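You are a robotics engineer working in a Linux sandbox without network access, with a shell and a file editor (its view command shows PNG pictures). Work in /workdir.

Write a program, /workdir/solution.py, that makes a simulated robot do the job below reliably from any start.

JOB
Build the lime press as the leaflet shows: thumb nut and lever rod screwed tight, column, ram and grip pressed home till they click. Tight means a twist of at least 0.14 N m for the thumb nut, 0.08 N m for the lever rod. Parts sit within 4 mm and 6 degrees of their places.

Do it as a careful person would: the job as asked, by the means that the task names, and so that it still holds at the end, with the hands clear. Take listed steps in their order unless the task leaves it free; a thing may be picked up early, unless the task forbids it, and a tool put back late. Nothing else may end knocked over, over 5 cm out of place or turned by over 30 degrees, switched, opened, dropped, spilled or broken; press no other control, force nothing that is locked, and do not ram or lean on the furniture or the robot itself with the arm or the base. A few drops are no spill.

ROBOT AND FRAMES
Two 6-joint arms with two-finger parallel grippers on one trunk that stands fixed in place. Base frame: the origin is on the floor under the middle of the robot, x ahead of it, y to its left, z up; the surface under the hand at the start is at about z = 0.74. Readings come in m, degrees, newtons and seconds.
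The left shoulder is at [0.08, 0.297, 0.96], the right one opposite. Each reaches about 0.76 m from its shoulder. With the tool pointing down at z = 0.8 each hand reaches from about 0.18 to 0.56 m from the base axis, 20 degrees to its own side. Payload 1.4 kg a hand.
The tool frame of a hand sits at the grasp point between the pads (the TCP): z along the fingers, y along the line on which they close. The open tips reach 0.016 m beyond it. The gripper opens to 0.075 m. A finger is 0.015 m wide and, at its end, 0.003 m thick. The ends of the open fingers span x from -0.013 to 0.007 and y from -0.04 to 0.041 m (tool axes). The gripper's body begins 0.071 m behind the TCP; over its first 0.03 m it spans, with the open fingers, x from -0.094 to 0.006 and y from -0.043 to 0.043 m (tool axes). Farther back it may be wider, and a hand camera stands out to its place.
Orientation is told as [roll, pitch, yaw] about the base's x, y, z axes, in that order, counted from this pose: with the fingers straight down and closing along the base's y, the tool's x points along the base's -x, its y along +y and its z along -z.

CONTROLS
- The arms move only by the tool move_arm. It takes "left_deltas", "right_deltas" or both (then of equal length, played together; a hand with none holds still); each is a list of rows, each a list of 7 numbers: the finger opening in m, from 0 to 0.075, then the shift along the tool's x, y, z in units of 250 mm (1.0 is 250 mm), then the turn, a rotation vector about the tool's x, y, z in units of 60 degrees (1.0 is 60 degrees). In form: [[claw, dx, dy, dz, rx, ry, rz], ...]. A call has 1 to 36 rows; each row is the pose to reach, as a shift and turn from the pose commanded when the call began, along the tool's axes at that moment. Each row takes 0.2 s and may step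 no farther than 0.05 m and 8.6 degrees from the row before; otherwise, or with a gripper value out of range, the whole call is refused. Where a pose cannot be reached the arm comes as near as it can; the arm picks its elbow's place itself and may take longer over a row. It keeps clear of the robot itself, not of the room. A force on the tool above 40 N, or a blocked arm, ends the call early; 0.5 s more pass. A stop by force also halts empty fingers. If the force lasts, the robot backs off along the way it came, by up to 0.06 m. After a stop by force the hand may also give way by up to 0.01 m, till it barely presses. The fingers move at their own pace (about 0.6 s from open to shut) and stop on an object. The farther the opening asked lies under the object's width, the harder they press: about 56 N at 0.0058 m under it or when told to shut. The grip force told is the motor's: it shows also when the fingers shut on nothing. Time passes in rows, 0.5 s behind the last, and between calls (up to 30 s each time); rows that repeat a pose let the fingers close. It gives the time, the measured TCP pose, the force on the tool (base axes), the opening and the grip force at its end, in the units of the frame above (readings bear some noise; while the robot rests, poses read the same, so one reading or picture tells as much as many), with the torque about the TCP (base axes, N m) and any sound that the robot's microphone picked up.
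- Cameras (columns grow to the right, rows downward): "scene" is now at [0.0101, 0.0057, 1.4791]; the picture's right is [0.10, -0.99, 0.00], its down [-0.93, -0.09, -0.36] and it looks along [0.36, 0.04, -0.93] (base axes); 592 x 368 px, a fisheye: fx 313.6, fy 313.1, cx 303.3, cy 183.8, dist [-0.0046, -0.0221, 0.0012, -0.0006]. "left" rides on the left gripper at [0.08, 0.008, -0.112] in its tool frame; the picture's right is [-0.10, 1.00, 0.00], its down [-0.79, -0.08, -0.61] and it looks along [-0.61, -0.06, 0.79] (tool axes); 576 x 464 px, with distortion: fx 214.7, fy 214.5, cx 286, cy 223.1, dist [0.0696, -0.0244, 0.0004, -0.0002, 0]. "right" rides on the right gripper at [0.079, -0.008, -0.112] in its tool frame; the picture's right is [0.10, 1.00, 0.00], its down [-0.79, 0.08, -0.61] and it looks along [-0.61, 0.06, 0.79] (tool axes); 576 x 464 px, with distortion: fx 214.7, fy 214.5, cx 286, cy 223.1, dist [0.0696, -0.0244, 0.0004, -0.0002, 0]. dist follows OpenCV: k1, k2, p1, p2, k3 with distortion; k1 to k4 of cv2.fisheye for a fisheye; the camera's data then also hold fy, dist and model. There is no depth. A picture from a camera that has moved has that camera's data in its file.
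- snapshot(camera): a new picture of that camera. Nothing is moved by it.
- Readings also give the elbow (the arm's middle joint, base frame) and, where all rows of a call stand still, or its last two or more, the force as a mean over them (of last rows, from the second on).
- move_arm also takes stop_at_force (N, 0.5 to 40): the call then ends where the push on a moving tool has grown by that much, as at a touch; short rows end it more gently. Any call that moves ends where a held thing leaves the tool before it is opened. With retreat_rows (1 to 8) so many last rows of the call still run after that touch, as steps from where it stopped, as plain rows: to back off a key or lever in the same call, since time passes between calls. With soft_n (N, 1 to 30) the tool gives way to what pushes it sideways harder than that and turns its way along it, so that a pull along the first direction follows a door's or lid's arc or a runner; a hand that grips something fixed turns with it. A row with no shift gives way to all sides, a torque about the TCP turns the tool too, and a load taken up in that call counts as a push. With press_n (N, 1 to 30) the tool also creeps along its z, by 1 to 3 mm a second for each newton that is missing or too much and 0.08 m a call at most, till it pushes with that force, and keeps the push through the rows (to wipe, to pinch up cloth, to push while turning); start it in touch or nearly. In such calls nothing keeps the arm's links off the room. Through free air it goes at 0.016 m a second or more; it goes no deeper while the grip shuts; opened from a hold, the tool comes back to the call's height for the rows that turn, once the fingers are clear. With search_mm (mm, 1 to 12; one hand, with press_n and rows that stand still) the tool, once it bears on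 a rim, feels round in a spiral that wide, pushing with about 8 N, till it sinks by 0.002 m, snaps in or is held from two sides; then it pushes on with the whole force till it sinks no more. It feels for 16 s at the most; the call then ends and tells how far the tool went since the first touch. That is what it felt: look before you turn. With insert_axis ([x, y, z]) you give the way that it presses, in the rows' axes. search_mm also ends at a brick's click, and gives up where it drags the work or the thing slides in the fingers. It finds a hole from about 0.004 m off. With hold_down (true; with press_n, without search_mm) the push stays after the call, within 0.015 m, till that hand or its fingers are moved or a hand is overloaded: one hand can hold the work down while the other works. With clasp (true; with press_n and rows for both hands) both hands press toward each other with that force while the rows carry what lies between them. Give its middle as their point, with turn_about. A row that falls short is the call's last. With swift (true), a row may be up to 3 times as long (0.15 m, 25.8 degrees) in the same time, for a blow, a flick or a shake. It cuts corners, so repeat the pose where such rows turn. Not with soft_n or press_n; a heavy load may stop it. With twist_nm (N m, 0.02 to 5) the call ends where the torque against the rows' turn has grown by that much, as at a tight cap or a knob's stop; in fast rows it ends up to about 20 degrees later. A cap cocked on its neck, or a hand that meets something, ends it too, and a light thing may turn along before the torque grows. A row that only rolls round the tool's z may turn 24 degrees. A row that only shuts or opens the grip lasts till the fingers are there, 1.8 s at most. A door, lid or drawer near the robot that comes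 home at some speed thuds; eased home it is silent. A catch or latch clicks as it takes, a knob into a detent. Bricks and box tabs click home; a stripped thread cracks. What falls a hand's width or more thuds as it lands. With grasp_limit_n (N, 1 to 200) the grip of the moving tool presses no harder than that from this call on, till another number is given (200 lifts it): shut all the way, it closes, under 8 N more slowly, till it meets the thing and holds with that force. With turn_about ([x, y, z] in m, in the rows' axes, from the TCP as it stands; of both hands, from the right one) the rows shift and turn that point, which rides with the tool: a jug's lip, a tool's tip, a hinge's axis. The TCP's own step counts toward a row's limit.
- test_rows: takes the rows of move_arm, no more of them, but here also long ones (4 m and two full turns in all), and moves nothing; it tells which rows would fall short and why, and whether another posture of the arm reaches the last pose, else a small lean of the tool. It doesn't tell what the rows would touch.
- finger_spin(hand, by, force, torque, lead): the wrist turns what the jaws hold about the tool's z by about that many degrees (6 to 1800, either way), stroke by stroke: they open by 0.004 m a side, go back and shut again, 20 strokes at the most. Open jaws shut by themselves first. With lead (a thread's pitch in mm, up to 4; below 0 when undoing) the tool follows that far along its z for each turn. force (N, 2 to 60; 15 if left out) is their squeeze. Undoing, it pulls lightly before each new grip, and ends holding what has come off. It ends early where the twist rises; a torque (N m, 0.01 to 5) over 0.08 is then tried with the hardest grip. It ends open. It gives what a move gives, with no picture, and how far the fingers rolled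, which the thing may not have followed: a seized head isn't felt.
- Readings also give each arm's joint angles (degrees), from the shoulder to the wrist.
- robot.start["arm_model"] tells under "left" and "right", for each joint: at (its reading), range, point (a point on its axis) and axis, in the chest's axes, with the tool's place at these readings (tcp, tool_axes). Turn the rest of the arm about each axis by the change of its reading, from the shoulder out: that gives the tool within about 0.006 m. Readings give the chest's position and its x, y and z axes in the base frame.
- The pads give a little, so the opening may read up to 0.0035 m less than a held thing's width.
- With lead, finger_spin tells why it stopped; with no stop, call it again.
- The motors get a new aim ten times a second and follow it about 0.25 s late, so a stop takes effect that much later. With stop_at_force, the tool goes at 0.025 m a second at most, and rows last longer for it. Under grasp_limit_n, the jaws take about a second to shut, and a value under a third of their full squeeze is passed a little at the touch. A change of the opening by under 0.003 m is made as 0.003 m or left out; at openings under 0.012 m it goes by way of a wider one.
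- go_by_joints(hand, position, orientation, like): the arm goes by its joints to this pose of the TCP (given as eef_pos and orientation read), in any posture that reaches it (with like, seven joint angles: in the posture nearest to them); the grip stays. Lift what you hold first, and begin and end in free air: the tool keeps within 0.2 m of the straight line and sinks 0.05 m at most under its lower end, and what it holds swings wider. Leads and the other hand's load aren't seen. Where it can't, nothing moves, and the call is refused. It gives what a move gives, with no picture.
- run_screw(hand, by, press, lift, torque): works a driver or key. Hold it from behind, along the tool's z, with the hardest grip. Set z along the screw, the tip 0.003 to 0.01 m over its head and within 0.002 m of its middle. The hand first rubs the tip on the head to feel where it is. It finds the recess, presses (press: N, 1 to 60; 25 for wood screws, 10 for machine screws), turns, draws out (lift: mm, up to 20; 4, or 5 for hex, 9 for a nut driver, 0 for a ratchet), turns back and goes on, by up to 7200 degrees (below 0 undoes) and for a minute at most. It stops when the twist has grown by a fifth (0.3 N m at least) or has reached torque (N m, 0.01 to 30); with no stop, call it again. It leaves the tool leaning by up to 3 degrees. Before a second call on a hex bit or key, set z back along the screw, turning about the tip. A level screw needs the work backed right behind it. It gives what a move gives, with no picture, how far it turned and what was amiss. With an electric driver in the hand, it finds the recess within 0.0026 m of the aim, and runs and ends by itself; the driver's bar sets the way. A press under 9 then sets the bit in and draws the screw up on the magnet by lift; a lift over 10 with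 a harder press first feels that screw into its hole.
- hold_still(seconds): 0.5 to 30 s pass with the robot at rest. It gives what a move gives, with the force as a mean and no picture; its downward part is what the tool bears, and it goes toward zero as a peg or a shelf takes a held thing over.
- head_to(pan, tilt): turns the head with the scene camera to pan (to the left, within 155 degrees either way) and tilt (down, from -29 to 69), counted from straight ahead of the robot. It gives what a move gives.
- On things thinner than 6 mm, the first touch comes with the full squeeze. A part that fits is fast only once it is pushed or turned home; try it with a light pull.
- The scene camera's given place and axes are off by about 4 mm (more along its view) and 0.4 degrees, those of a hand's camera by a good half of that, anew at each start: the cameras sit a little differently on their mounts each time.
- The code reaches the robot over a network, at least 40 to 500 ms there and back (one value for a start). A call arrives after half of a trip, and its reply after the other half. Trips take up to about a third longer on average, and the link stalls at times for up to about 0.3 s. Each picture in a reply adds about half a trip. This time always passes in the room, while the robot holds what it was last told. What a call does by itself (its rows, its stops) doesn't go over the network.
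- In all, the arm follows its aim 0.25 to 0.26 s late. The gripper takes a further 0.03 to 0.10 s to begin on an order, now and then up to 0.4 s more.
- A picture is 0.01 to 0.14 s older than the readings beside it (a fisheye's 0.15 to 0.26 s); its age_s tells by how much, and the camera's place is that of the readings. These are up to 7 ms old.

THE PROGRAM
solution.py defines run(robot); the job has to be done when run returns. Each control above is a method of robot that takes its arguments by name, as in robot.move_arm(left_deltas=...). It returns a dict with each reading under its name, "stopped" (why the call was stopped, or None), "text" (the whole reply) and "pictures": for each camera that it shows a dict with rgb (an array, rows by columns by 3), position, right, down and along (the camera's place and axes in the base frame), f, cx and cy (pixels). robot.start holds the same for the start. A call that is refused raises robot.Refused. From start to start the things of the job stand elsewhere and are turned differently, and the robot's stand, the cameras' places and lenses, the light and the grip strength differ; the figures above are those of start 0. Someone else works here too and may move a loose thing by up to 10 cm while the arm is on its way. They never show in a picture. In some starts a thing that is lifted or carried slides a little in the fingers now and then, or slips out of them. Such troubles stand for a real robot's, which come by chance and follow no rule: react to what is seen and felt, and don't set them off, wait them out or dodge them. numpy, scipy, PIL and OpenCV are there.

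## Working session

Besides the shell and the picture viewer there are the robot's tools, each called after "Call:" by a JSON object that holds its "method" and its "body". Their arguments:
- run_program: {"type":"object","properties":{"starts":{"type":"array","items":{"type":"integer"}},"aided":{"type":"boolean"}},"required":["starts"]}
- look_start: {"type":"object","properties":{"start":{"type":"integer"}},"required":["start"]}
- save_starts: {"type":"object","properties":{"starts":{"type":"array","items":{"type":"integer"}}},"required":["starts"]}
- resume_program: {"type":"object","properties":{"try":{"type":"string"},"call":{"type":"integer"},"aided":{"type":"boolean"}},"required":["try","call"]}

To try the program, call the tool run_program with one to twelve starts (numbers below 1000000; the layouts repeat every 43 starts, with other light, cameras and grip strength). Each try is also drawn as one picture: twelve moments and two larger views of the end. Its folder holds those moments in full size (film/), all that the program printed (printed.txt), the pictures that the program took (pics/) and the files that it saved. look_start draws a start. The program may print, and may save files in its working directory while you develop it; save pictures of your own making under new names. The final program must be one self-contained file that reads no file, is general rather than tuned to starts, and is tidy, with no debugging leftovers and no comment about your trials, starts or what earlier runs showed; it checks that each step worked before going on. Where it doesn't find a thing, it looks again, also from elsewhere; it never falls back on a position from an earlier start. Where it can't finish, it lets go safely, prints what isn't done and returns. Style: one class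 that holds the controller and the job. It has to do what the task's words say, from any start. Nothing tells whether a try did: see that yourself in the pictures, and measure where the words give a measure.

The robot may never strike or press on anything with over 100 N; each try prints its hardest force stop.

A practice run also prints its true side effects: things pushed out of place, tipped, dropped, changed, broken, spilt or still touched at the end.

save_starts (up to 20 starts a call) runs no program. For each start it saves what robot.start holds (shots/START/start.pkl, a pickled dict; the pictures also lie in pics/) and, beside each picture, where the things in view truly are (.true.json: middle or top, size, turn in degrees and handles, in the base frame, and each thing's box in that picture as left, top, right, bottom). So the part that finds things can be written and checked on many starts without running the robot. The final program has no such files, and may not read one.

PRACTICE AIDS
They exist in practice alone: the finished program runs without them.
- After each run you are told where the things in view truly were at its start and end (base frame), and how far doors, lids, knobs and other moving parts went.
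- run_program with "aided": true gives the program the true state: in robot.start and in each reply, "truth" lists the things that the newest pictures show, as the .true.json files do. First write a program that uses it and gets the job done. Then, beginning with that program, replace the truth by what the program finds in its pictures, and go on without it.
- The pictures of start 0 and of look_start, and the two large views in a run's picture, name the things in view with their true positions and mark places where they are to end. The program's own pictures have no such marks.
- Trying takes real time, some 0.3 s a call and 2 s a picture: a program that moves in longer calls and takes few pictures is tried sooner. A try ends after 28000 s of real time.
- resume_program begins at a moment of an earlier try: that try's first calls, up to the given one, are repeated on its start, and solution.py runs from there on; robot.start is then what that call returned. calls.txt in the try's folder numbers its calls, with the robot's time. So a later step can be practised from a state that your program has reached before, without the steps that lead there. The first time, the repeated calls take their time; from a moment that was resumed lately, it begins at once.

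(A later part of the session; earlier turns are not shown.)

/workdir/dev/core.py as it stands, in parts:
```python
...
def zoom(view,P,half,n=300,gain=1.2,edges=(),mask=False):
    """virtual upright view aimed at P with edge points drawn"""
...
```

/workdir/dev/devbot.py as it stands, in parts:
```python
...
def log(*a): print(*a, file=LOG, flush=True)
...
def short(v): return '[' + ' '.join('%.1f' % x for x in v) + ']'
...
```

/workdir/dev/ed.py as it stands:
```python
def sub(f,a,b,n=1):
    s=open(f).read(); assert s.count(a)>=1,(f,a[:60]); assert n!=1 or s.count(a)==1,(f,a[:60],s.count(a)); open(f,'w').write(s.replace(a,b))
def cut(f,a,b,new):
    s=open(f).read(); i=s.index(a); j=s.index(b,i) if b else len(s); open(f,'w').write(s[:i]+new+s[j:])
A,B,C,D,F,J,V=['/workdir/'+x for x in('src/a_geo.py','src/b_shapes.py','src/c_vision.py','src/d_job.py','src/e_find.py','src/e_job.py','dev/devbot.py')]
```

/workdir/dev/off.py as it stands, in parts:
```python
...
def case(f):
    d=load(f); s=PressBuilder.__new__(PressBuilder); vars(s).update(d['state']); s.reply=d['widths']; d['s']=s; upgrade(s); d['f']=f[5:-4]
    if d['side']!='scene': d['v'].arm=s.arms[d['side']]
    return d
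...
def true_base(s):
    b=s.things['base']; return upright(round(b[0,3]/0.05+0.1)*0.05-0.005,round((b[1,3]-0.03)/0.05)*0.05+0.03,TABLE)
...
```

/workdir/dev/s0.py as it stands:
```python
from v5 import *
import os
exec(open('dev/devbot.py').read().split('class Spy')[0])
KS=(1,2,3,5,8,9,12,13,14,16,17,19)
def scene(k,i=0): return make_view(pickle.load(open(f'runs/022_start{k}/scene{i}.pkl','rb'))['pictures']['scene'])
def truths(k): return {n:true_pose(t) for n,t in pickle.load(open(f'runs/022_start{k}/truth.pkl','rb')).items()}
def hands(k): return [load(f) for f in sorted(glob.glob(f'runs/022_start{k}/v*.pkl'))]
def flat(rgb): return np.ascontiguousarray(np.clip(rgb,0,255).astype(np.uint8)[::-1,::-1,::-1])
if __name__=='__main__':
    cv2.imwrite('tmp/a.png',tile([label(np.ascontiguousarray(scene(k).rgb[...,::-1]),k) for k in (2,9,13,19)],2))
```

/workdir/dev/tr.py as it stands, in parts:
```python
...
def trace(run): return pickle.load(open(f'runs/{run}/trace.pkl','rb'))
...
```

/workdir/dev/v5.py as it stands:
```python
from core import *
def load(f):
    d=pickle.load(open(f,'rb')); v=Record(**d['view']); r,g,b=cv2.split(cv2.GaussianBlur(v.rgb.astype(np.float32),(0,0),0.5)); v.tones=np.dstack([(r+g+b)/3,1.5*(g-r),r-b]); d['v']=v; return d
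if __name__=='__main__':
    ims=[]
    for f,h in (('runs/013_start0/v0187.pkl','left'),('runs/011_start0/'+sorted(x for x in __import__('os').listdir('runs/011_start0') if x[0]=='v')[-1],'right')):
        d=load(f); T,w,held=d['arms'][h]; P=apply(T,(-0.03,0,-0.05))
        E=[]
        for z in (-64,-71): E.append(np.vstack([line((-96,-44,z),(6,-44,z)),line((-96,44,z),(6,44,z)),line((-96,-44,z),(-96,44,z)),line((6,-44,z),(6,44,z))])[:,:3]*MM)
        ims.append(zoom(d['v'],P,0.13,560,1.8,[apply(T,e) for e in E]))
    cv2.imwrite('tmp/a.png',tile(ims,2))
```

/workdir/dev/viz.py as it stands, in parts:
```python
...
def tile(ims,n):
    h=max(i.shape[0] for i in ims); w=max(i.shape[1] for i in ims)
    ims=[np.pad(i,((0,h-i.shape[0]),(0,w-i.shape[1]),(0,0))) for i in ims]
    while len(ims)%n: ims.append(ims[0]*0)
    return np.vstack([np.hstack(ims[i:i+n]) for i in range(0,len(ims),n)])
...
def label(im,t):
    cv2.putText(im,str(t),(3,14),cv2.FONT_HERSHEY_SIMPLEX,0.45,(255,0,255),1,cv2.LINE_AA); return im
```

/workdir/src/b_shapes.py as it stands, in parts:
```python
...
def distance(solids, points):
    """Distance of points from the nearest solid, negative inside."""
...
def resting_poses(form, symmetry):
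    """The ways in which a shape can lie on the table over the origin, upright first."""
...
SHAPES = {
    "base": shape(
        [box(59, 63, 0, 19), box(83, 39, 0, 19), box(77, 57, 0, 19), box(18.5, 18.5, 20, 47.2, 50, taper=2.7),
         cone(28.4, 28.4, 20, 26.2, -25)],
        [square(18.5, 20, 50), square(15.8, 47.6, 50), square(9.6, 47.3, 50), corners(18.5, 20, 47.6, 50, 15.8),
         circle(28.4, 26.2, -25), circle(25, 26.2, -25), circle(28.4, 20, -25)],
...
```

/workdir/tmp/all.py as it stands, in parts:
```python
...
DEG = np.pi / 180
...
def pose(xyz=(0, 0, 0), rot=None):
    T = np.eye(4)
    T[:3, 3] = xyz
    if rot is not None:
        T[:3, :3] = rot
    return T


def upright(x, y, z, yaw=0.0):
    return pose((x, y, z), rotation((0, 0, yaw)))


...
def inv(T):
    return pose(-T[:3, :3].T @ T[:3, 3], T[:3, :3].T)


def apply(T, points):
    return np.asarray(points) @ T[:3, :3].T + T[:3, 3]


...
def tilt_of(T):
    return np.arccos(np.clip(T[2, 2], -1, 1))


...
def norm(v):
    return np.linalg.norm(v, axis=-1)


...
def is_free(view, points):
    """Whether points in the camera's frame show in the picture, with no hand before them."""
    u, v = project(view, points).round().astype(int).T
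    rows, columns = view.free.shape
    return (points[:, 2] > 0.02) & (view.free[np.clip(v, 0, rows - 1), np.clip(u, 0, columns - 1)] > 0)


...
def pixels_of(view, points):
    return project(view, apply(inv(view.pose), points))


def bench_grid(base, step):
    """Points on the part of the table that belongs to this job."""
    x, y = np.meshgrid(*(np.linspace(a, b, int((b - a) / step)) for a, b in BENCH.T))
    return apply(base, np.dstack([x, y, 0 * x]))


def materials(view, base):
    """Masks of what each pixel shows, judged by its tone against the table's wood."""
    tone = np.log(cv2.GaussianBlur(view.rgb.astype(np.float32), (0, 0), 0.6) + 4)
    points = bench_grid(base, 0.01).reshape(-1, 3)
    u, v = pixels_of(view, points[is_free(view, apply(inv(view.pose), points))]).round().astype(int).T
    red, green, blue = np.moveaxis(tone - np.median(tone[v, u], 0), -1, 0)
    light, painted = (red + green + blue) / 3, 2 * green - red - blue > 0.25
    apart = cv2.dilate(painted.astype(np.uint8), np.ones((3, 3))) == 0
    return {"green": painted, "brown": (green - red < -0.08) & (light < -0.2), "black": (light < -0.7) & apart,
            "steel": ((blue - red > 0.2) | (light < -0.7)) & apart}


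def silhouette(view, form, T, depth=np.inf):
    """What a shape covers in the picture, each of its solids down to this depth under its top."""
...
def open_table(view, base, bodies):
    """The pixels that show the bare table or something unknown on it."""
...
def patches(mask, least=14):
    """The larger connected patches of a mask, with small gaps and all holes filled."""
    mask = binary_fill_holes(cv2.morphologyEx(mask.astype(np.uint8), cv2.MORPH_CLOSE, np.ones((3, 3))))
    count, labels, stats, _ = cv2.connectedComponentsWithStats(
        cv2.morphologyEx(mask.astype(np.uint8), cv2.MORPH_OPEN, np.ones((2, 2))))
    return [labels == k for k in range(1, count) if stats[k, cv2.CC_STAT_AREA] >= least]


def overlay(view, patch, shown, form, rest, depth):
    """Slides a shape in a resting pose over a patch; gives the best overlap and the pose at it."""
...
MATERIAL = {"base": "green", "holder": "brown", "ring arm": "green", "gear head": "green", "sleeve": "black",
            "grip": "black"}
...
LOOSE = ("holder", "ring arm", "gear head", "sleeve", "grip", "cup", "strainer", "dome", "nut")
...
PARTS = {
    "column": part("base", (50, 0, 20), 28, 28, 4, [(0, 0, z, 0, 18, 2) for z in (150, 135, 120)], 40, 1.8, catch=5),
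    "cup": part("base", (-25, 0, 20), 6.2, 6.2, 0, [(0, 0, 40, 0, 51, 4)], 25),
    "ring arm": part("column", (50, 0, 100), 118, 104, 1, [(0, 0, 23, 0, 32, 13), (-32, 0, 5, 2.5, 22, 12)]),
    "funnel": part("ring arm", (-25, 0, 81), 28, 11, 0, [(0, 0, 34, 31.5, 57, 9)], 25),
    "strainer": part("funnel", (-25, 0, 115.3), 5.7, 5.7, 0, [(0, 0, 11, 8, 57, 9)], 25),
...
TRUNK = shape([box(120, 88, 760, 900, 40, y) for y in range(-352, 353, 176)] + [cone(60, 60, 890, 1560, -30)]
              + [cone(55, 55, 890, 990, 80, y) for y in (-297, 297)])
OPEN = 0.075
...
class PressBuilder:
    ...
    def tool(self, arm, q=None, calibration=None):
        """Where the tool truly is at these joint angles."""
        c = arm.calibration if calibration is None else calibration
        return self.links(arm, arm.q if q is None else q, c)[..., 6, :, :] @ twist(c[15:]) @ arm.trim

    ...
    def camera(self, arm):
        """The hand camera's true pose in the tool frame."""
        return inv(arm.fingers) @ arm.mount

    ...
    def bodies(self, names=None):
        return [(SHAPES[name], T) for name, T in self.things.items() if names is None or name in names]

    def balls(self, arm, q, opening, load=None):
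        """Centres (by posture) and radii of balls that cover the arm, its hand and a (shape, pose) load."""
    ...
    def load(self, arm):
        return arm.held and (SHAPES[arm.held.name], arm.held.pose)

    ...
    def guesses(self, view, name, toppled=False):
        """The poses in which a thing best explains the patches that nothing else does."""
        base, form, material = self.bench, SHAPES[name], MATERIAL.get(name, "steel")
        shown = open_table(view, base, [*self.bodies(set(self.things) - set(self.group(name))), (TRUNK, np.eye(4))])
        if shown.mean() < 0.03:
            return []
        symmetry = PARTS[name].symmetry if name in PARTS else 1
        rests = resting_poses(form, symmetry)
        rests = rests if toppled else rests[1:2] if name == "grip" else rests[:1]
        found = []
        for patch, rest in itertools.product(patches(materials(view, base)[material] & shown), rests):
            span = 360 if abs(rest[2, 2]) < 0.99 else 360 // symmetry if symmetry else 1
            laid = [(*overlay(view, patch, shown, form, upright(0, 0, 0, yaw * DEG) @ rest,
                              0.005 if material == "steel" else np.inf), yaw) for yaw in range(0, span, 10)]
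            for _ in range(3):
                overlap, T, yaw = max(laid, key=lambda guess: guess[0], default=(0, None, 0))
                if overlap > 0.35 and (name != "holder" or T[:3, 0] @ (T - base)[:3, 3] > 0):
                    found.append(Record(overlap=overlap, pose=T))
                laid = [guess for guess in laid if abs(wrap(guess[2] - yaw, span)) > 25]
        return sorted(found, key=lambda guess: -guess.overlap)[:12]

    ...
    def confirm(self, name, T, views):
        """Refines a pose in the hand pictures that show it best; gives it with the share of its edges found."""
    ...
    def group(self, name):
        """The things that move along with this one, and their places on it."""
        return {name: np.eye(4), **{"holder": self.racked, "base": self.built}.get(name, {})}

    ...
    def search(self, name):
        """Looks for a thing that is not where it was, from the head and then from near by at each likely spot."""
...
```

View /workdir/tmp/a.png

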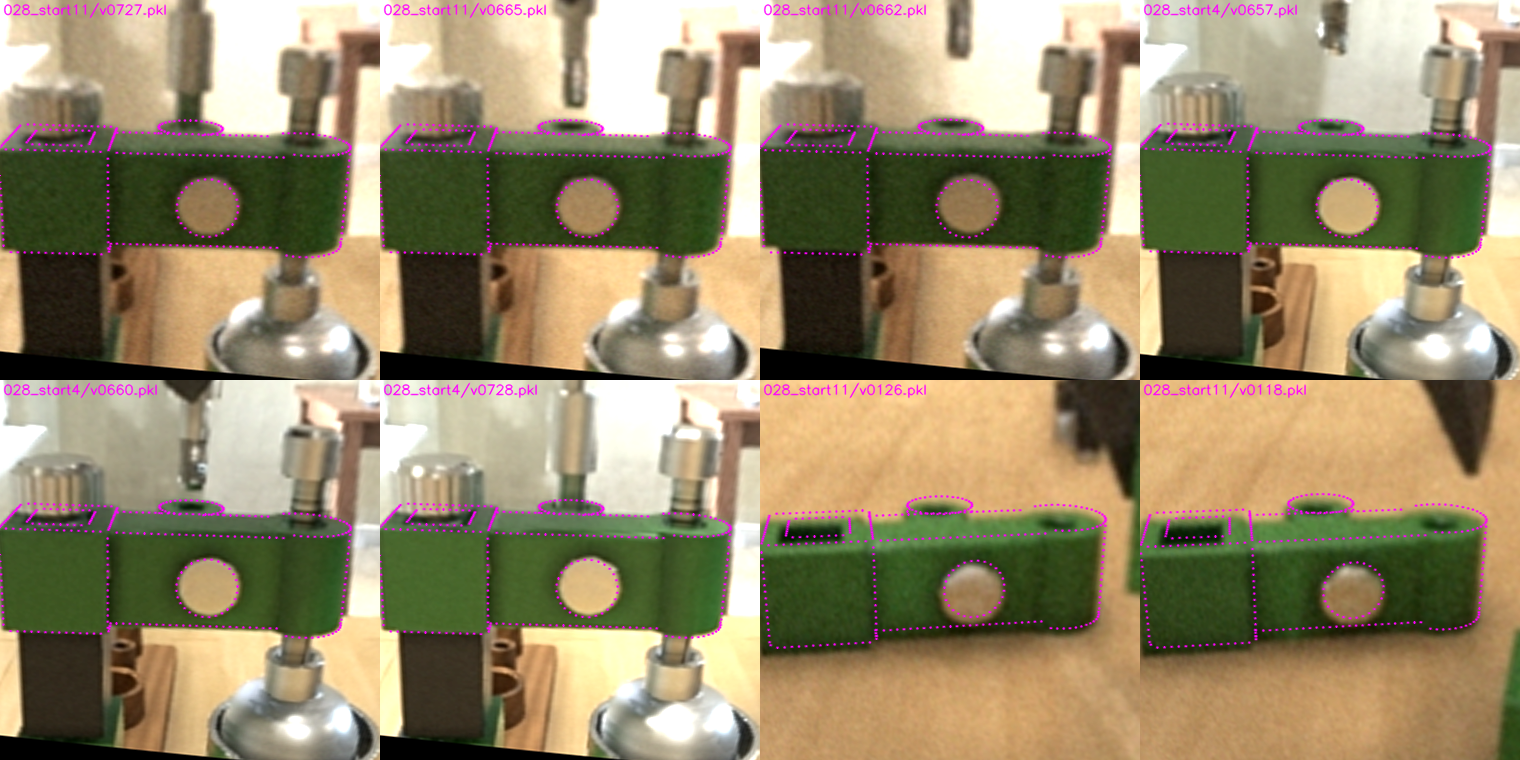

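```bash
cd /workdir && export OMP_NUM_THREADS=1 OPENBLAS_NUM_THREADS=1; grep -h "out of reach" runs/02[6-8]*/log.txt | grep ">>" | wc -l; cat > dev/g3.py <<'E'
from off import *
import re
for f in sorted(glob.glob('runs/02[6-8]*/log.txt')):
    run=f.split('/')[1]; ns=[(int(l.split()[1]),l) for l in open(f) if 'out of reach' in l and '>>' in l]
    if not ns: continue
    st=sorted(glob.glob(f'runs/{run}/state_survey*'))
    if not st: continue
    s=PressBuilder.__new__(PressBuilder); vars(s).update(pickle.load(open(st[0],'rb'))); tr=pickle.load(open(f'runs/{run}/trace.pkl','rb'))
    for n,l in ns:
        t=[t for t in tr if n<=t['n']<=n+1]
        if not t: continue
        t=t[0]; arm=s.arms[t['side']]; out=[]
        for cal in (arm.calibration,np.zeros(21)):
            a=copy.copy(arm); a.calibration=cal; a.trim=np.eye(4)
            c,r=s.balls(a,t['q'][None],OPEN); g=distance(TRUNK.solids,c[0])-r; k=g.argmin()
            out.append('gap %.1f at %s r%.0f tool %s'%(g[k]*1e3,short(c[0,k]*1e3),r[k]*1e3,short(apply(inv(s.tool(a,t['q'])),c[0,k])*1e3)))
        print(run,n,t['side'][0],re.search(r'row \d+: (.*?)\)',l).group(1)[-38:],'|',out[0][:10],'|',out[1])
E
python3 dev/g3.py
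```

```text
12
027_start12 777 r body; short by 0.018 m and 3.0 degrees | gap -30.4  | gap -18.7 at [163.3 113.6 876.1] r22 tool [88.0 0.0 -120.0]
028_start56 195 r  body; short by 0.01 m and 2.0 degrees | gap 17.3 a | gap -5.5 at [161.5 187.4 882.5] r7 tool [-1.0 55.5 -51.0]
028_start56 201 r body; short by 0.003 m and 0.0 degrees | gap 9.3 at | gap -11.9 at [149.3 181.8 895.1] r7 tool [-103.0 55.5 -51.0]
028_start56 203 r body; short by 0.012 m and 1.0 degrees | gap 10.3 a | gap -12.4 at [150.3 183.7 894.6] r7 tool [-103.0 55.5 -51.0]
028_start56 211 l body; short by 0.005 m and 0.0 degrees | gap 25.5 a | gap 2.7 at [182.5 157.1 910.1] r22 tool [88.0 -0.0 -120.0]
028_start56 216 r body; short by 0.007 m and 1.0 degrees | gap 19.7 a | gap -3.0 at [164.0 185.4 879.6] r7 tool [-1.0 55.5 -51.0]
028_start56 220 l body; short by 0.005 m and 2.0 degrees | gap 16.4 a | gap 0.9 at [167.9 213.4 870.9] r7 tool [-1.0 -55.5 -51.0]
028_start56 222 l body; short by 0.002 m and 4.0 degrees | gap 15.3 a | gap -1.3 at [165.7 177.8 869.8] r7 tool [-1.0 -55.5 -51.0]
028_start56 223 l body; short by 0.001 m and 4.0 degrees | gap 15.3 a | gap -1.3 at [165.7 177.8 869.8] r7 tool [-1.0 -55.5 -51.0]
028_start56 224 l body; short by 0.001 m and 4.0 degrees | gap 15.3 a | gap -1.3 at [165.7 177.8 869.8] r7 tool [-1.0 -55.5 -51.0]
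028_start6 82 l body; short by 0.006 m and 0.0 degrees | gap 5.5 at | gap 5.5 at [172.5 82.4 857.9] r7 tool [-1.0 -55.5 -51.0]
028_start6 89 l body; short by 0.011 m and 1.0 degrees | gap 6.8 at | gap 6.1 at [173.1 157.2 844.0] r7 tool [-1.0 55.5 -51.0]
```

```bash
cd /workdir && export OMP_NUM_THREADS=1 OPENBLAS_NUM_THREADS=1; cat dev/p5.py dev/v5.py; grep -v swing runs/028_start7/log.txt | cut -c1-400 | head -20; ls runs/028_start7 | tr '\n' ' ' | cut -c1-900
```

```text
"""offline plans on surveyed layouts"""
from s4 import *
def world(k):
    f=f'tmp/world{k}.pkl'
    if os.path.exists(f): things=pickle.load(open(f,'rb')); s=Dev.__new__(Dev); vars(s).update(pickle.load(open(glob.glob(f'runs/022_start{k}/state_calib*')[0],'rb'))); s.things=things; s.racked=list(IN_HOLDER)
    else:
        s,v,V=state(k); s.racked=list(IN_HOLDER)
        for name in (*MATERIAL,'cup','strainer','dome','nut'): s.note(name,s.best_guess(name,s.guesses(v,name),V))
        pickle.dump(s.things,open(f,'wb'))
    s.mishaps=[]; s.racked=dict(IN_HOLDER); s.built={}; s.lost=set(); s.bench=s.things['base']; s.clutter=[(NEIGHBOURS,s.things['base'])]; s.reply={'left_gripper_width':.075,'right_gripper_width':.075}; return s
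def plans(s):
    out=[]
    for n in PARTS:
        if n in s.things and n not in s.racked:
            b=s.plan(n,True)
            if b: s.things[n]=b.stop; out.append('early:'+n)
    for n in PARTS:
        if n in s.things:
            try:
                b=s.plan(n); out.append('--'+n if not np.isfinite(b.score) else '%s%s%d%s%.0f'%(b.arm.side[0],'abc'[b.take.kind[0]],b.take.pitch,'/' if b.stop is None else '*',b.score))
            except Trouble: out.append('--%s--'%n)
        else: out.append('?'+n)
        s.things[n]=s.seat(n); s.built[n]=PARTS[n].seat; s.racked.pop(n,0)
    return out
if __name__=='__main__':
  for k in map(int,sys.argv[1:]):
    s=world(k); print('%2d'%k,' '.join('%-6s'%o for o in plans(s)),flush=True)
from core import *
def load(f):
    d=pickle.load(open(f,'rb')); v=Record(**d['view']); r,g,b=cv2.split(cv2.GaussianBlur(v.rgb.astype(np.float32),(0,0),0.5)); v.tones=np.dstack([(r+g+b)/3,1.5*(g-r),r-b]); d['v']=v; return d
if __name__=='__main__':
    ims=[]
    for f,h in (('runs/013_start0/v0187.pkl','left'),('runs/011_start0/'+sorted(x for x in __import__('os').listdir('runs/011_start0') if x[0]=='v')[-1],'right')):
        d=load(f); T,w,held=d['arms'][h]; P=apply(T,(-0.03,0,-0.05))
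        E=[]
        for z in (-64,-71): E.append(np.vstack([line((-96,-44,z),(6,-44,z)),line((-96,44,z),(6,44,z)),line((-96,-44,z),(-96,44,z)),line((6,-44,z),(6,44,z))])[:,:3]*MM)
        ims.append(zoom(d['v'],P,0.13,560,1.8,[apply(T,e) for e in E]))
    cv2.imwrite('tmp/a.png',tile(ims,2))
   search dome 45 None
== state search 45 t 145.9
!!! trouble 74 the dome is nowhere to be seen
== state trouble 74 t 264.9
   search dome 74 None
== state search 74 t 264.9
!!! trouble 106 the dome is nowhere to be seen
== state trouble 106 t 383.7
   search dome 106 None
== state search 106 t 383.7
!!! trouble 137 the dome is nowhere to be seen
== state trouble 137 t 499.8
   search dome 137 None
== state search 137 t 499.8
!!! trouble 168 the dome is nowhere to be seen
== state trouble 168 t 616.8
   search dome 168 None
== state search 168 t 616.8
!!! trouble 199 the dome is nowhere to be seen
== state trouble 199 t 734.7
calls.txt film.png log.txt printed.txt solution.py state_end_294.pkl state_search_106.pkl state_search_137.pkl state_search_168.pkl state_search_199.pkl state_search_230.pkl state_search_263.pkl state_search_45.pkl state_search_74.pkl state_trouble_106.pkl state_trouble_137.pkl state_trouble_168.pkl state_trouble_199.pkl state_trouble_230.pkl state_trouble_263.pkl state_trouble_294.pkl state_trouble_74.pkl trace.pkl v0009.pkl v0011.pkl v0013.pkl v0016.pkl v0018.pkl v0020.pkl v0023.pkl v0025.pkl v0028.pkl v0030.pkl v0032.pkl v0035.pkl v0037.pkl v0040.pkl v0043.pkl v0045.pkl v0046.pkl v0048.pkl v0051.pkl v0055.pkl v0057.pkl v0061.pkl v0066.pkl v0068.pkl v0072.pkl v0077.pkl v0079.pkl v0083.pkl v0088.pkl v0090.pkl v0093.pkl v0098.pkl v0100.pkl v0104.pkl v0109.pkl v0111.pkl v0115.pkl v0120.pkl v0122.pkl v0126.pkl v0130.pkl v0132.pkl v0135.pkl v0140.pkl v0142.pkl v0146.pkl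 v0151.pkl v0153.pkl 
```

```bash
cd /workdir && export OMP_NUM_THREADS=1 OPENBLAS_NUM_THREADS=1; cat > dev/g4.py <<'E'
from off import *
ims=[]; P=None
d=case('runs/028_start7/v0046.pkl'); s=d['s']; t=d['truth'].get('dome'); print(t)
P=apply(s.things['base']@inv(true_base(s)),(.717,-.228,.76))
for g in s.guesses(d['v'],'dome',True): print('%.2f'%g.overlap,g.pose[:3,3],'%.0f'%(tilt_of(g.pose)/DEG))
for n in (46,48,51,57,68,79):
    d=case('runs/028_start7/v%04d.pkl'%n); v=d['v']; print(n,d['side'],v.pose[:3,3],v.pose[:3,2])
    ims.append(label(np.ascontiguousarray(cv2.resize(v.rgb[...,::-1],(380,300))),n)); ims.append(zoom(v,P,0.08,300))
cv2.imwrite('tmp/a.png',tile(ims,4))
E
python3 dev/g4.py
```

```text
{'name': 'pressing dome', 'centre': [0.717, -0.228, 0.76], 'size': [0.046, 0.046, 0.04], 'yaw': 36.0, 'tilt': 0, 'foot_top_z': [0.74, 0.78], 'n': 46}
46 scene [ 0.02 -0.    1.49] [ 0.53 -0.   -0.85]
48 left [ 0.45 -0.01  0.91] [ 0.83  0.41 -0.38]
51 right [ 0.45 -0.07  0.95] [ 0.62  0.7  -0.37]
57 left [ 0.45 -0.01  0.91] [ 0.83  0.41 -0.37]
68 left [ 0.45 -0.01  0.91] [ 0.83  0.41 -0.37]
79 left [ 0.45 -0.01  0.91] [ 0.83  0.41 -0.38]
```

View /workdir/tmp/a.png

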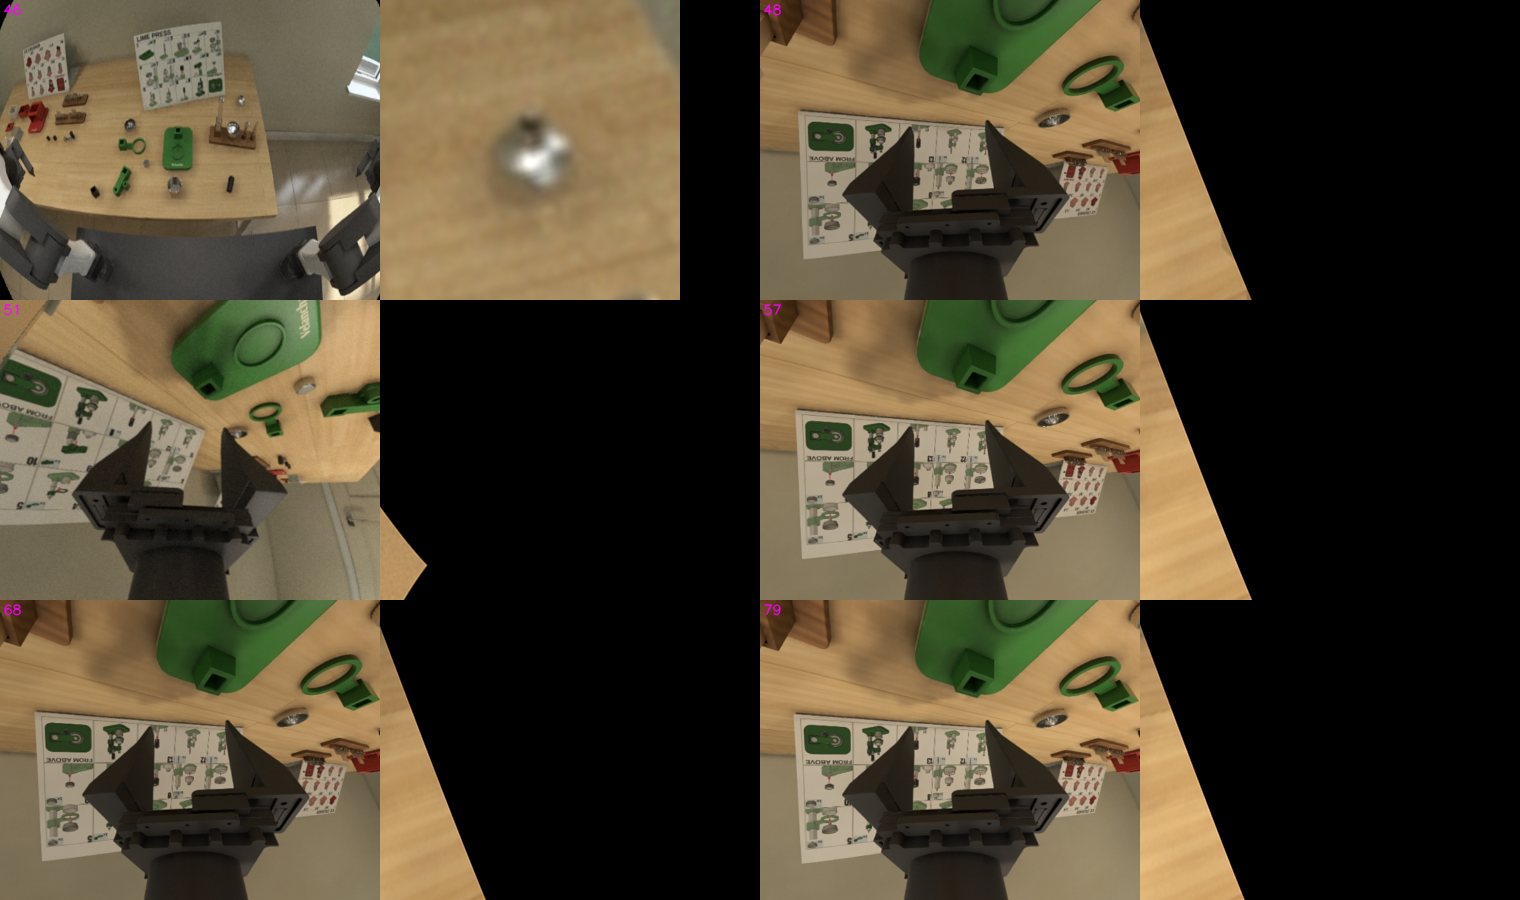

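```bash
cd /workdir && export OMP_NUM_THREADS=1 OPENBLAS_NUM_THREADS=1; cat > dev/g5.py <<'E'
"""overlap of the true guess for each loose part in all survey overviews"""
from off import *
import re
rows=[]; ims=[]
def best_overlap(s,v,name,P):
    form,material=SHAPES[name],MATERIAL.get(name,'steel'); sym=PARTS[name].symmetry if name in PARTS else 1
    shown=open_table(v,s.bench,[*s.bodies(set(s.things)-set(s.group(name))),(TRUNK,np.eye(4))]); m=materials(v,s.bench)[material]&shown
    u=pixels_of(v,P); ps=[p for p in patches(m,4) if norm(np.argwhere(p).mean(0)[::-1]-u)<14]
    if not ps: return 0,0,m
    p=max(ps,key=lambda p:p.sum()); rest=resting_poses(form,sym)[int(name=='grip')]
    return max(overlay(v,p,shown,form,upright(0,0,0,y*DEG)@rest,0.005 if material=='steel' else np.inf)[0] for y in (range(0,360,15) if sym or name=='grip' else [0])),p.sum(),m
for run in sorted(glob.glob('runs/02[6-9]_*')):
    ds=[f for f in sorted(glob.glob(run+'/v*.pkl'))[:22] if pickle.load(open(f,'rb'))['side']=='scene']
    if len(ds)<2: continue
    d=case(ds[1]); s=d['s']; out=[]
    for n in LOOSE[1:]:
        if n not in d['truth']: out.append('%s ?'%n[:4]); continue
        P=apply(s.things['base']@inv(true_base(s)),d['truth'][n]['centre']); o,a,m=best_overlap(s,d['v'],n,P); out.append('%s %.2f/%d'%(n[:4],o,a))
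        if o<0.5:
            v2=copy.copy(d['v']); v2.free=m.astype(np.uint8); ims.append(label(zoom(v2,P,0.06,190,mask=True),run[5:]+n))
    print(run[5:].ljust(12),'  '.join(x.ljust(13) for x in out))
cv2.imwrite('tmp/a.png',tile(ims[:24],8))
E
python3 dev/g5.py
```

```text
026_start0   ring 0.99/674  gear 0.99/556  slee 0.92/143  grip 0.99/152  cup 0.98/352   stra 0.88/276  dome 0.89/166  nut 0.50/36  
026_start1   ring 0.99/610  gear 0.96/500  slee 0.84/120  grip 0.99/175  cup 0.95/293   stra 0.98/300  dome 0.72/182  nut 0.67/44  
026_start2   ring 1.00/797  gear 0.99/595  slee 0.89/145  grip 0.91/141  cup 0.98/327   stra 0.99/356  dome 0.57/120  nut 0.64/53  
026_start3   ring 0.98/589  gear 0.96/512  slee 1.00/113  grip 0.96/178  cup 0.96/384   stra 1.00/328  dome 0.74/183  nut 0.63/44  
026_start5   ring 0.93/597  gear 0.98/572  slee 0.83/136  grip 1.00/132  cup 0.89/236   stra 1.00/339  dome 0.68/120  nut 0.72/61  
026_start8   ring 0.99/475  gear 0.99/577  slee 0.96/118  grip 0.94/169  cup 0.97/330   stra 0.78/177  dome 0.81/166  nut 0.98/86  
027_start12  ring 0.98/462  gear 0.99/507  slee 0.85/125  grip 0.90/154  cup 0.98/360   stra 0.91/290  dome 0.69/161  nut 0.38/26  
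027_start13  ring 0.97/632  gear 1.00/474  slee 0.78/126  grip 0.97/116  cup 0.83/202   stra 1.00/339  dome 0.69/110  nut 0.69/56  
027_start14  ring 0.95/546  gear 0.99/568  slee 0.85/137  grip 0.93/149  cup 0.99/275   stra 0.91/293  dome 0.73/165  nut 0.47/27  
027_start16  ring 0.95/684  gear 0.98/627  slee 0.84/133  grip 0.94/163  cup 0.98/375   stra 1.00/331  dome 0.63/108  nut 0.98/93  
027_start17  ring 1.00/788  gear 0.99/581  slee 0.81/110  grip 0.99/145  cup 1.00/341   stra 0.99/383  dome 0.67/157  nut 0.58/46  
027_start9   ring 1.00/436  gear 1.00/443  slee 0.82/129  grip 0.93/95   cup 0.88/223   stra 0.96/328  dome 0.68/158  nut 0.78/67  
028_start10  ring 0.96/744  gear 0.94/528  slee 0.93/156  grip 0.96/163  cup 0.99/340   stra 0.98/322  dome 0.70/156  nut 0.87/78  
028_start11  ring 1.00/583  gear 0.97/524  slee 0.81/128  grip 0.90/132  cup 0.81/193   stra 0.91/298  dome 0.73/123  nut 0.94/84  
028_start4   ring 0.99/479  gear 0.98/520  slee 0.80/130  grip 0.91/157  cup 0.96/227   stra 0.94/306  dome 0.68/178  nut 0.57/41  
028_start45  ring 1.00/815  gear 0.99/593  slee 0.89/147  grip 0.86/133  cup 0.88/407   stra 0.98/378  dome 0.69/145  nut 0.86/74  
028_start48  ring 0.95/587  gear 0.98/572  slee 0.87/142  grip 0.95/126  cup 1.00/264   stra 1.00/359  dome 0.64/113  nut 0.72/61  
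028_start51  ring 1.00/458  gear 0.99/553  slee 0.87/101  grip 0.94/170  cup 0.95/285   stra 0.70/160  dome 0.62/129  nut 0.50/39  
028_start55  ring 0.99/469  gear 1.00/504  slee 0.91/132  grip 0.94/159  cup 0.99/359   stra 0.91/283  dome 0.61/143  nut 0.35/23  
028_start56  ring 0.96/638  gear 0.99/514  slee 0.74/119  grip 0.99/115  cup 0.89/211   stra 0.99/394  dome 0.66/105  nut 0.72/58  
028_start59  ring 0.94/700  gear 0.95/670  slee 0.82/128  grip 0.96/167  cup 0.98/381   stra 0.99/323  dome 0.66/114  nut 0.91/116 
028_start6   ring 1.00/537  gear 0.99/485  slee 0.76/120  grip 0.97/164  cup 0.96/385   stra 0.96/323  dome 0.64/171  nut 0.47/33  
028_start60  ring 1.00/785  gear 0.99/581  slee 0.67/93   grip 0.97/142  cup 0.98/374   stra 0.99/374  dome 0.67/156  nut 0.62/48  
028_start7   ring 1.00/596  gear 0.96/590  slee 0.78/115  grip 0.85/146  cup 0.92/272   stra 0.68/148  dome 0.51/77   nut 0.37/26  
```

View /workdir/tmp/a.png

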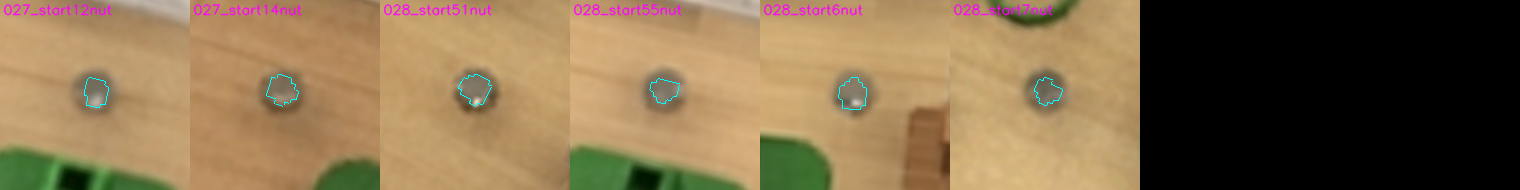

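```bash
cd /workdir && export OMP_NUM_THREADS=1 OPENBLAS_NUM_THREADS=1; cat > dev/g6.py <<'E'
from off import *
d=case('runs/028_start7/v0046.pkl'); s=d['s']
for n in LOOSE: print(n, s.things[n][:3,3] if n in s.things else None, d['truth'].get(n,{}).get('centre'))
E
python3 dev/g6.py; cat dev/s4.py
```

```text
holder [ 0.54 -0.18  0.74] None
ring arm [0.5  0.33 0.74] [0.508, 0.291, 0.757]
gear head [0.39 0.3  0.74] [0.356, 0.306, 0.756]
sleeve [0.31 0.43 0.74] [0.316, 0.435, 0.759]
grip [ 0.33 -0.14  0.75] [0.356, -0.139, 0.752]
cup [0.34 0.08 0.74] [0.338, 0.085, 0.767]
strainer [0.59 0.31 0.74] [0.599, 0.32, 0.752]
dome None [0.717, -0.228, 0.76]
nut [ 0.74 -0.25  0.74] [0.433, 0.214, 0.749]
from s0 import *
exec(open('dev/devbot.py').read().replace("open('log.txt', 'w')","open('/dev/null','w')"))
def state(k):
    s=Dev.__new__(Dev); vars(s).update(pickle.load(open(glob.glob(f'runs/022_start{k}/state_calib*')[0],'rb'))); V=[]
    for d in hands(k):
        arm=s.arms[d['side']]; q=min((x[0] for x in arm.sightings),key=lambda q:norm(s.tool(arm,q)[:3,3]-d['arms'][arm.side][0][:3,3]))
        if norm(s.tool(arm,q)[:3,3]-d['arms'][arm.side][0][:3,3])<0.04: d['v'].pose=s.tool(arm,q)@s.camera(arm); V.append(d['v'])
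    v=scene(k); base=s.things['base']; v.pose=base@inv(find_base(v))@v.pose
    s.things={'base':base,'leaflet':find_leaflet(v,base)}; s.clutter=[]
    return s,v,V
if __name__=='__main__':
  for k in map(int,sys.argv[1:]):
    s,v,V=state(k); TT=truths(k); print('start',k)
    for name in ('holder','ring arm','gear head','sleeve','grip','cup','strainer','dome','nut'):
        t=time.process_time(); G=s.guesses(v,name,False)
        for g in G: s.confirm(g,V)
        G.sort(key=lambda g:-g.share-0.3*g.overlap); out=''
        for g in G[:2]:
            m=apply(g.pose,SHAPES[name].middle); near=min(TT,key=lambda n:norm((apply(TT[n],SHAPES[n].middle)-m)[:2])+(n in IN_HOLDER)); e=norm((apply(TT[near],SHAPES[near].middle)-m)[:2])*1e3
            ang=np.arccos(np.clip(g.pose[:3,2]@TT[near][:3,2],-1,1)) if name=='grip' else wrap(yaw_of(g.pose)-yaw_of(TT[near]),np.pi/2 if name=='sleeve' else 2*np.pi)*(name in MATERIAL)
            out+=' | %s %.0fmm %.0fd o%.2f s%.2f'%('OK' if near==name else near[:5],e,ang/DEG,g.overlap,g.share)
        g=G[0]; bad=not out.startswith(' | OK') or int(out.split()[2][:-2])>2 or g.share<0.38 or (name!='grip' and abs(int(out.split()[3][:-1]))>3) or (len(G)>1 and name=='grip' and G[1].share>g.share-0.05)
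        if bad: print('  %-9s %.1fs'%(name,time.process_time()-t),out,np.round(g.shares,2))
        s.things[name]=G[0].pose
        if name=='holder':
            s.things['holder']=H=G[0].pose; s.things.update({n:H@pose(np.array(at)*MM) for n,at in IN_HOLDER.items()})
```

```bash
cd /workdir && export OMP_NUM_THREADS=1 OPENBLAS_NUM_THREADS=1; cat > dev/g7.py <<'E'
from off import *
for run in sorted(glob.glob('runs/02[6-9]_*')):
    ds=[f for f in sorted(glob.glob(run+'/v*.pkl'))[:22] if pickle.load(open(f,'rb'))['side']=='scene']
    st=glob.glob(run+'/state_survey*')
    if len(ds)<2 or not st: continue
    d=case(ds[1]); s=d['s']; v=d['v']; s.things=pickle.load(open(st[0],'rb'))['things']
    tone=np.log(cv2.GaussianBlur(v.rgb.astype(np.float32),(0,0),0.6)+4)
    points=bench_grid(s.bench,0.01).reshape(-1,3); u,w=pixels_of(v,points[is_free(v,apply(inv(v.pose),points))]).round().astype(int).T
    r,g,b=np.moveaxis(tone-np.median(tone[w,u],0),-1,0); x=b-r
    shown=cv2.erode(open_table(v,s.bench,[*s.bodies(),(TRUNK,np.eye(4))]),np.ones((3,3)))>0
    out=[]
    for n in ('nut','dome'):
        m=silhouette(v,SHAPES[n],s.things[n])>0; out.append('%s %s'%(n,np.percentile(x[m],[30,50,80])))
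    print(run[5:].ljust(12),'bare',np.percentile(x[shown],[90,99,99.9]),*out,[len(patches((x>t)&shown)) for t in (0.1,0.13,0.16,0.2)])
E
python3 dev/g7.py
```

```text
026_start0   bare [0.01 0.03 0.06] nut [0.07 0.14 0.26] dome [0.1  0.27 0.41] [0, 0, 0, 0]
026_start1   bare [0.   0.04 0.07] nut [0.11 0.2  0.31] dome [0.12 0.29 0.42] [0, 0, 0, 0]
026_start2   bare [-0.    0.02  0.04] nut [0.1  0.19 0.3 ] dome [0.02 0.17 0.34] [0, 0, 0, 0]
026_start3   bare [0.02 0.05 0.08] nut [0.07 0.19 0.3 ] dome [0.11 0.29 0.43] [0, 0, 0, 0]
026_start5   bare [0.01 0.05 0.08] nut [0.13 0.22 0.31] dome [0.09 0.23 0.38] [0, 0, 0, 0]
026_start8   bare [0.02 0.06 0.09] nut [0.3  0.37 0.46] dome [0.11 0.29 0.43] [0, 0, 0, 0]
027_start12  bare [0.01 0.04 0.08] nut [0.06 0.12 0.25] dome [0.11 0.26 0.41] [1, 0, 0, 0]
027_start13  bare [0.02 0.05 0.09] nut [0.14 0.24 0.31] dome [0.1  0.23 0.45] [0, 0, 0, 0]
027_start14  bare [0.02 0.06 0.08] nut [0.05 0.13 0.26] dome [0.1  0.28 0.45] [0, 0, 0, 0]
027_start16  bare [0.02 0.06 0.09] nut [0.21 0.32 0.39] dome [0.1  0.2  0.39] [0, 0, 0, 0]
027_start17  bare [0.01 0.05 0.08] nut [0.09 0.19 0.31] dome [0.09 0.27 0.43] [0, 0, 0, 0]
027_start9   bare [0.03 0.07 0.09] nut [0.15 0.24 0.35] dome [0.07 0.25 0.43] [0, 0, 0, 0]
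028_start10  bare [0.02 0.06 0.1 ] nut [0.2  0.28 0.34] dome [0.04 0.26 0.42] [0, 0, 0, 0]
028_start11  bare [0.02 0.06 0.09] nut [0.22 0.3  0.37] dome [0.12 0.25 0.44] [0, 0, 0, 0]
028_start4   bare [0.01 0.03 0.05] nut [0.09 0.16 0.29] dome [0.08 0.27 0.43] [0, 0, 0, 0]
028_start45  bare [0.03 0.08 0.11] nut [0.2  0.28 0.35] dome [0.07 0.23 0.4 ] [1, 0, 0, 0]
028_start48  bare [0.03 0.07 0.1 ] nut [0.14 0.23 0.34] dome [0.06 0.21 0.36] [1, 0, 0, 0]
028_start51  bare [-0.    0.03  0.05] nut [0.   0.16 0.3 ] dome [0.06 0.19 0.37] [0, 0, 0, 0]
028_start55  bare [-0.    0.02  0.05] nut [0.04 0.1  0.22] dome [0.04 0.21 0.39] [0, 0, 0, 0]
028_start56  bare [0.03 0.06 0.08] nut [0.11 0.21 0.33] dome [0.06 0.21 0.35] [0, 0, 0, 0]
028_start59  bare [0.03 0.07 0.1 ] nut [0.34 0.4  0.43] dome [0.14 0.21 0.42] [2, 0, 0, 0]
028_start6   bare [0.02 0.04 0.08] nut [0.08 0.14 0.26] dome [0.07 0.25 0.42] [1, 1, 0, 0]
028_start60  bare [0.01 0.04 0.06] nut [0.1  0.19 0.31] dome [0.08 0.24 0.4 ] [0, 0, 0, 0]
```

```bash
cd /workdir && export OMP_NUM_THREADS=1 OPENBLAS_NUM_THREADS=1; cd dev; python3 - <<'E'
from ed import *
sub(C,"(blue - red > 0.2)","(blue - red > 0.14)")
sub(F,"if overlap > 0.35 and","if overlap > 0.25 and")
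E
cd ..; cat > dev/g8.py <<'E'
"""survey scores: true guess against the best false one (nothing else masked)"""
from off import *
def survey_case(run):
    fs=sorted(glob.glob(run+'/v*.pkl'))[:24]; sides=[pickle.load(open(f,'rb'))['side'] for f in fs]; k=[i for i,x in enumerate(sides) if x=='scene']
    if len(k)<2: return None
    d=case(fs[k[1]]); s=d['s']; V=[]
    for f in fs[k[0]+1:k[1]]:
        e=case(f); arm=s.arms[e['side']]; e['v'].pose=s.tool(arm,e['s'].arms[arm.side].q)@s.camera(arm); V.append(e['v'])
    return d,s,V
if __name__=='__main__':
  for run in sorted(glob.glob('runs/'+sys.argv[1])):
    r=survey_case(run)
    if not r: continue
    d,s,V=r; out=[]
    for n in LOOSE[1:]:
        P=apply(s.things['base']@inv(true_base(s)),d['truth'][n]['centre']); best={True:(0,0,0),False:(0,0,0)}
        for g in s.guesses(d['v'],n):
            c=s.confirm(n,g.pose,V); ok=norm((apply(c.pose,SHAPES[n].middle)-P)[:2])<0.015
            best[ok]=max(best[ok],(c.share+0.3*g.overlap,c.share,g.overlap))
        out.append('%s %2.0f/%2.0f:%2.0f/%2.0f'%(n[:2],100*best[True][1],min(99,100*best[True][2]),100*best[False][1],min(99,100*best[False][2])))
    print(run[5:].ljust(12),'  '.join(out),flush=True)
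E
(python3 dev/g8.py '02[67]_*' > tmp/o1.txt &  python3 dev/g8.py '028_*' > tmp/o2.txt; wait); cat tmp/o1.txt tmp/o2.txt
```

```text
026_start0   ri 63/98:26/71  ge 55/99:36/86  sl 45/93:19/70  gr 71/99:23/88  cu 51/93:16/97  st 50/99:18/98  do 52/93:27/84  nu 48/62:32/69
026_start1   ri 65/98:26/80  ge 56/98:30/78  sl 53/84:25/80  gr 75/99:34/79  cu 52/98:24/91  st 41/99:22/92  do 54/82:30/76  nu 44/89:36/66
026_start2   ri 66/98:24/64  ge 54/99:36/73  sl 49/89:21/54  gr 62/92:41/68  cu 52/95:23/91  st 39/99:25/99  do 51/67:27/74  nu 45/78:35/61
026_start3   ri 57/99:22/76  ge 54/97:35/81  sl 50/99:18/65  gr 72/96:23/98  cu 46/90:23/99  st 41/99:23/97  do 50/83:27/99  nu 41/85:26/77
026_start5   ri 67/99:32/78  ge 53/98:30/84  sl 61/83:22/63  gr 78/99:26/66  cu 60/97:19/89  st 37/99:24/85  do 56/80:26/95  nu 50/82:30/74
026_start8   ri 55/99:23/74  ge 54/98:28/71  sl 48/87:20/66  gr 80/98:29/87  cu 53/93:13/98  st 46/86:24/99  do 56/90:24/96  nu 45/88:39/35
027_start12  ri 57/99:28/78  ge 54/99:31/80  sl 50/81:30/70  gr 75/90:32/75  cu 53/95:20/96  st 41/97:25/99  do 54/79:22/85  nu 48/63:24/99
027_start13  ri 55/99:29/84  ge 61/99:24/83  sl 49/78:22/53  gr 74/97:34/71  cu 51/94:26/93  st 42/98:29/54  do 48/81:26/81  nu 38/89:42/51
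027_start14  ri 57/99:23/75  ge 62/99:28/85  sl 57/85:24/73  gr 76/92:28/69  cu 54/98:21/95  st 37/99:21/94  do 52/85:25/83  nu 47/57:34/52
027_start16  ri 56/99:22/72  ge 52/97:24/78  sl 49/84:29/41  gr 69/94:34/79  cu 50/93:23/96  st 42/99:22/98  do 44/77:25/84  nu 47/96:36/63
027_start17  ri 66/98:21/69  ge 57/98:27/81  sl 49/81:29/45  gr 61/97:26/89  cu 52/97:18/89  st 45/97:13/99  do 52/79:27/62  nu 45/78:35/52
027_start9   ri 55/99:26/80  ge 58/99:35/82  sl 55/83:23/72  gr 56/92:29/76  cu 50/96:19/92  st 40/99:23/85  do 49/76:27/92  nu 49/94:36/73
028_start10  ri 60/96:31/78  ge 65/98:33/77  sl 59/93:25/71  gr 78/98:31/71  cu 52/96:20/91  st 38/97:21/99  do 52/74:28/75  nu 47/99:34/62
028_start11  ri 47/99:29/81  ge 50/99:32/77  sl 56/82:21/84  gr 64/90:33/89  cu 51/95:21/97  st 34/99:25/69  do 35/88:24/97  nu 43/96:31/63
028_start4   ri 43/99:18/74  ge 53/98:27/87  sl 56/81:27/43  gr 65/90:29/67  cu 55/92:16/96  st 41/99:20/93  do 41/75:28/82  nu 51/71:32/75
028_start45  ri 60/99:33/72  ge 60/98:38/73  sl 51/89:26/48  gr 62/88:38/70  cu 53/86:23/89  st 38/96:23/93  do 51/75:29/75  nu 46/98:37/59
028_start48  ri 64/99:28/77  ge 55/98:33/84  sl 59/87:23/63  gr 73/93:37/26  cu 55/98:28/71  st 40/96:26/94  do 52/76:28/72  nu 45/89:40/54
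028_start51  ri 61/99:23/71  ge 59/99:24/83  sl 50/78:27/73  gr 78/93:43/77  cu 53/98:12/93  st 40/79:26/98  do 54/69:29/66  nu 48/67:34/66
028_start55  ri 56/99:36/79  ge 59/99:30/88  sl 53/81:24/63  gr 77/92:31/83  cu 51/96:20/93  st 45/99:25/99  do 56/69:28/68  nu 51/51:22/99
028_start56  ri 49/99:30/82  ge 57/99:32/71  sl 52/74:23/80  gr 65/99:32/65  cu 54/96:21/88  st 44/95:23/82  do 39/80:23/96  nu 41/85:36/54
028_start59  ri 59/99:20/72  ge 58/94:25/75  sl 51/74:30/55  gr 75/96:33/70  cu 52/93:27/94  st 49/97:27/99  do 56/85:27/75  nu 48/87:34/68
028_start6   ri 57/99:30/81  ge 59/99:36/79  sl 51/80:30/99  gr 70/96:36/99  cu 49/95:35/83  st 41/99:27/99  do 49/72:26/92  nu 48/60:33/70
028_start60  ri 59/97:26/75  ge 52/99:27/81  sl 39/67:24/55  gr 53/90:25/72  cu 46/94:20/89  st 38/97:22/99  do 45/74:25/72  nu 39/82:35/51
028_start7   ri 57/99:26/71  ge 54/99:34/85  sl 43/81:22/69  gr 64/84:36/63  cu 48/99:15/83  st 34/70:17/91  do 50/62:30/92  nu 41/52:33/67
```

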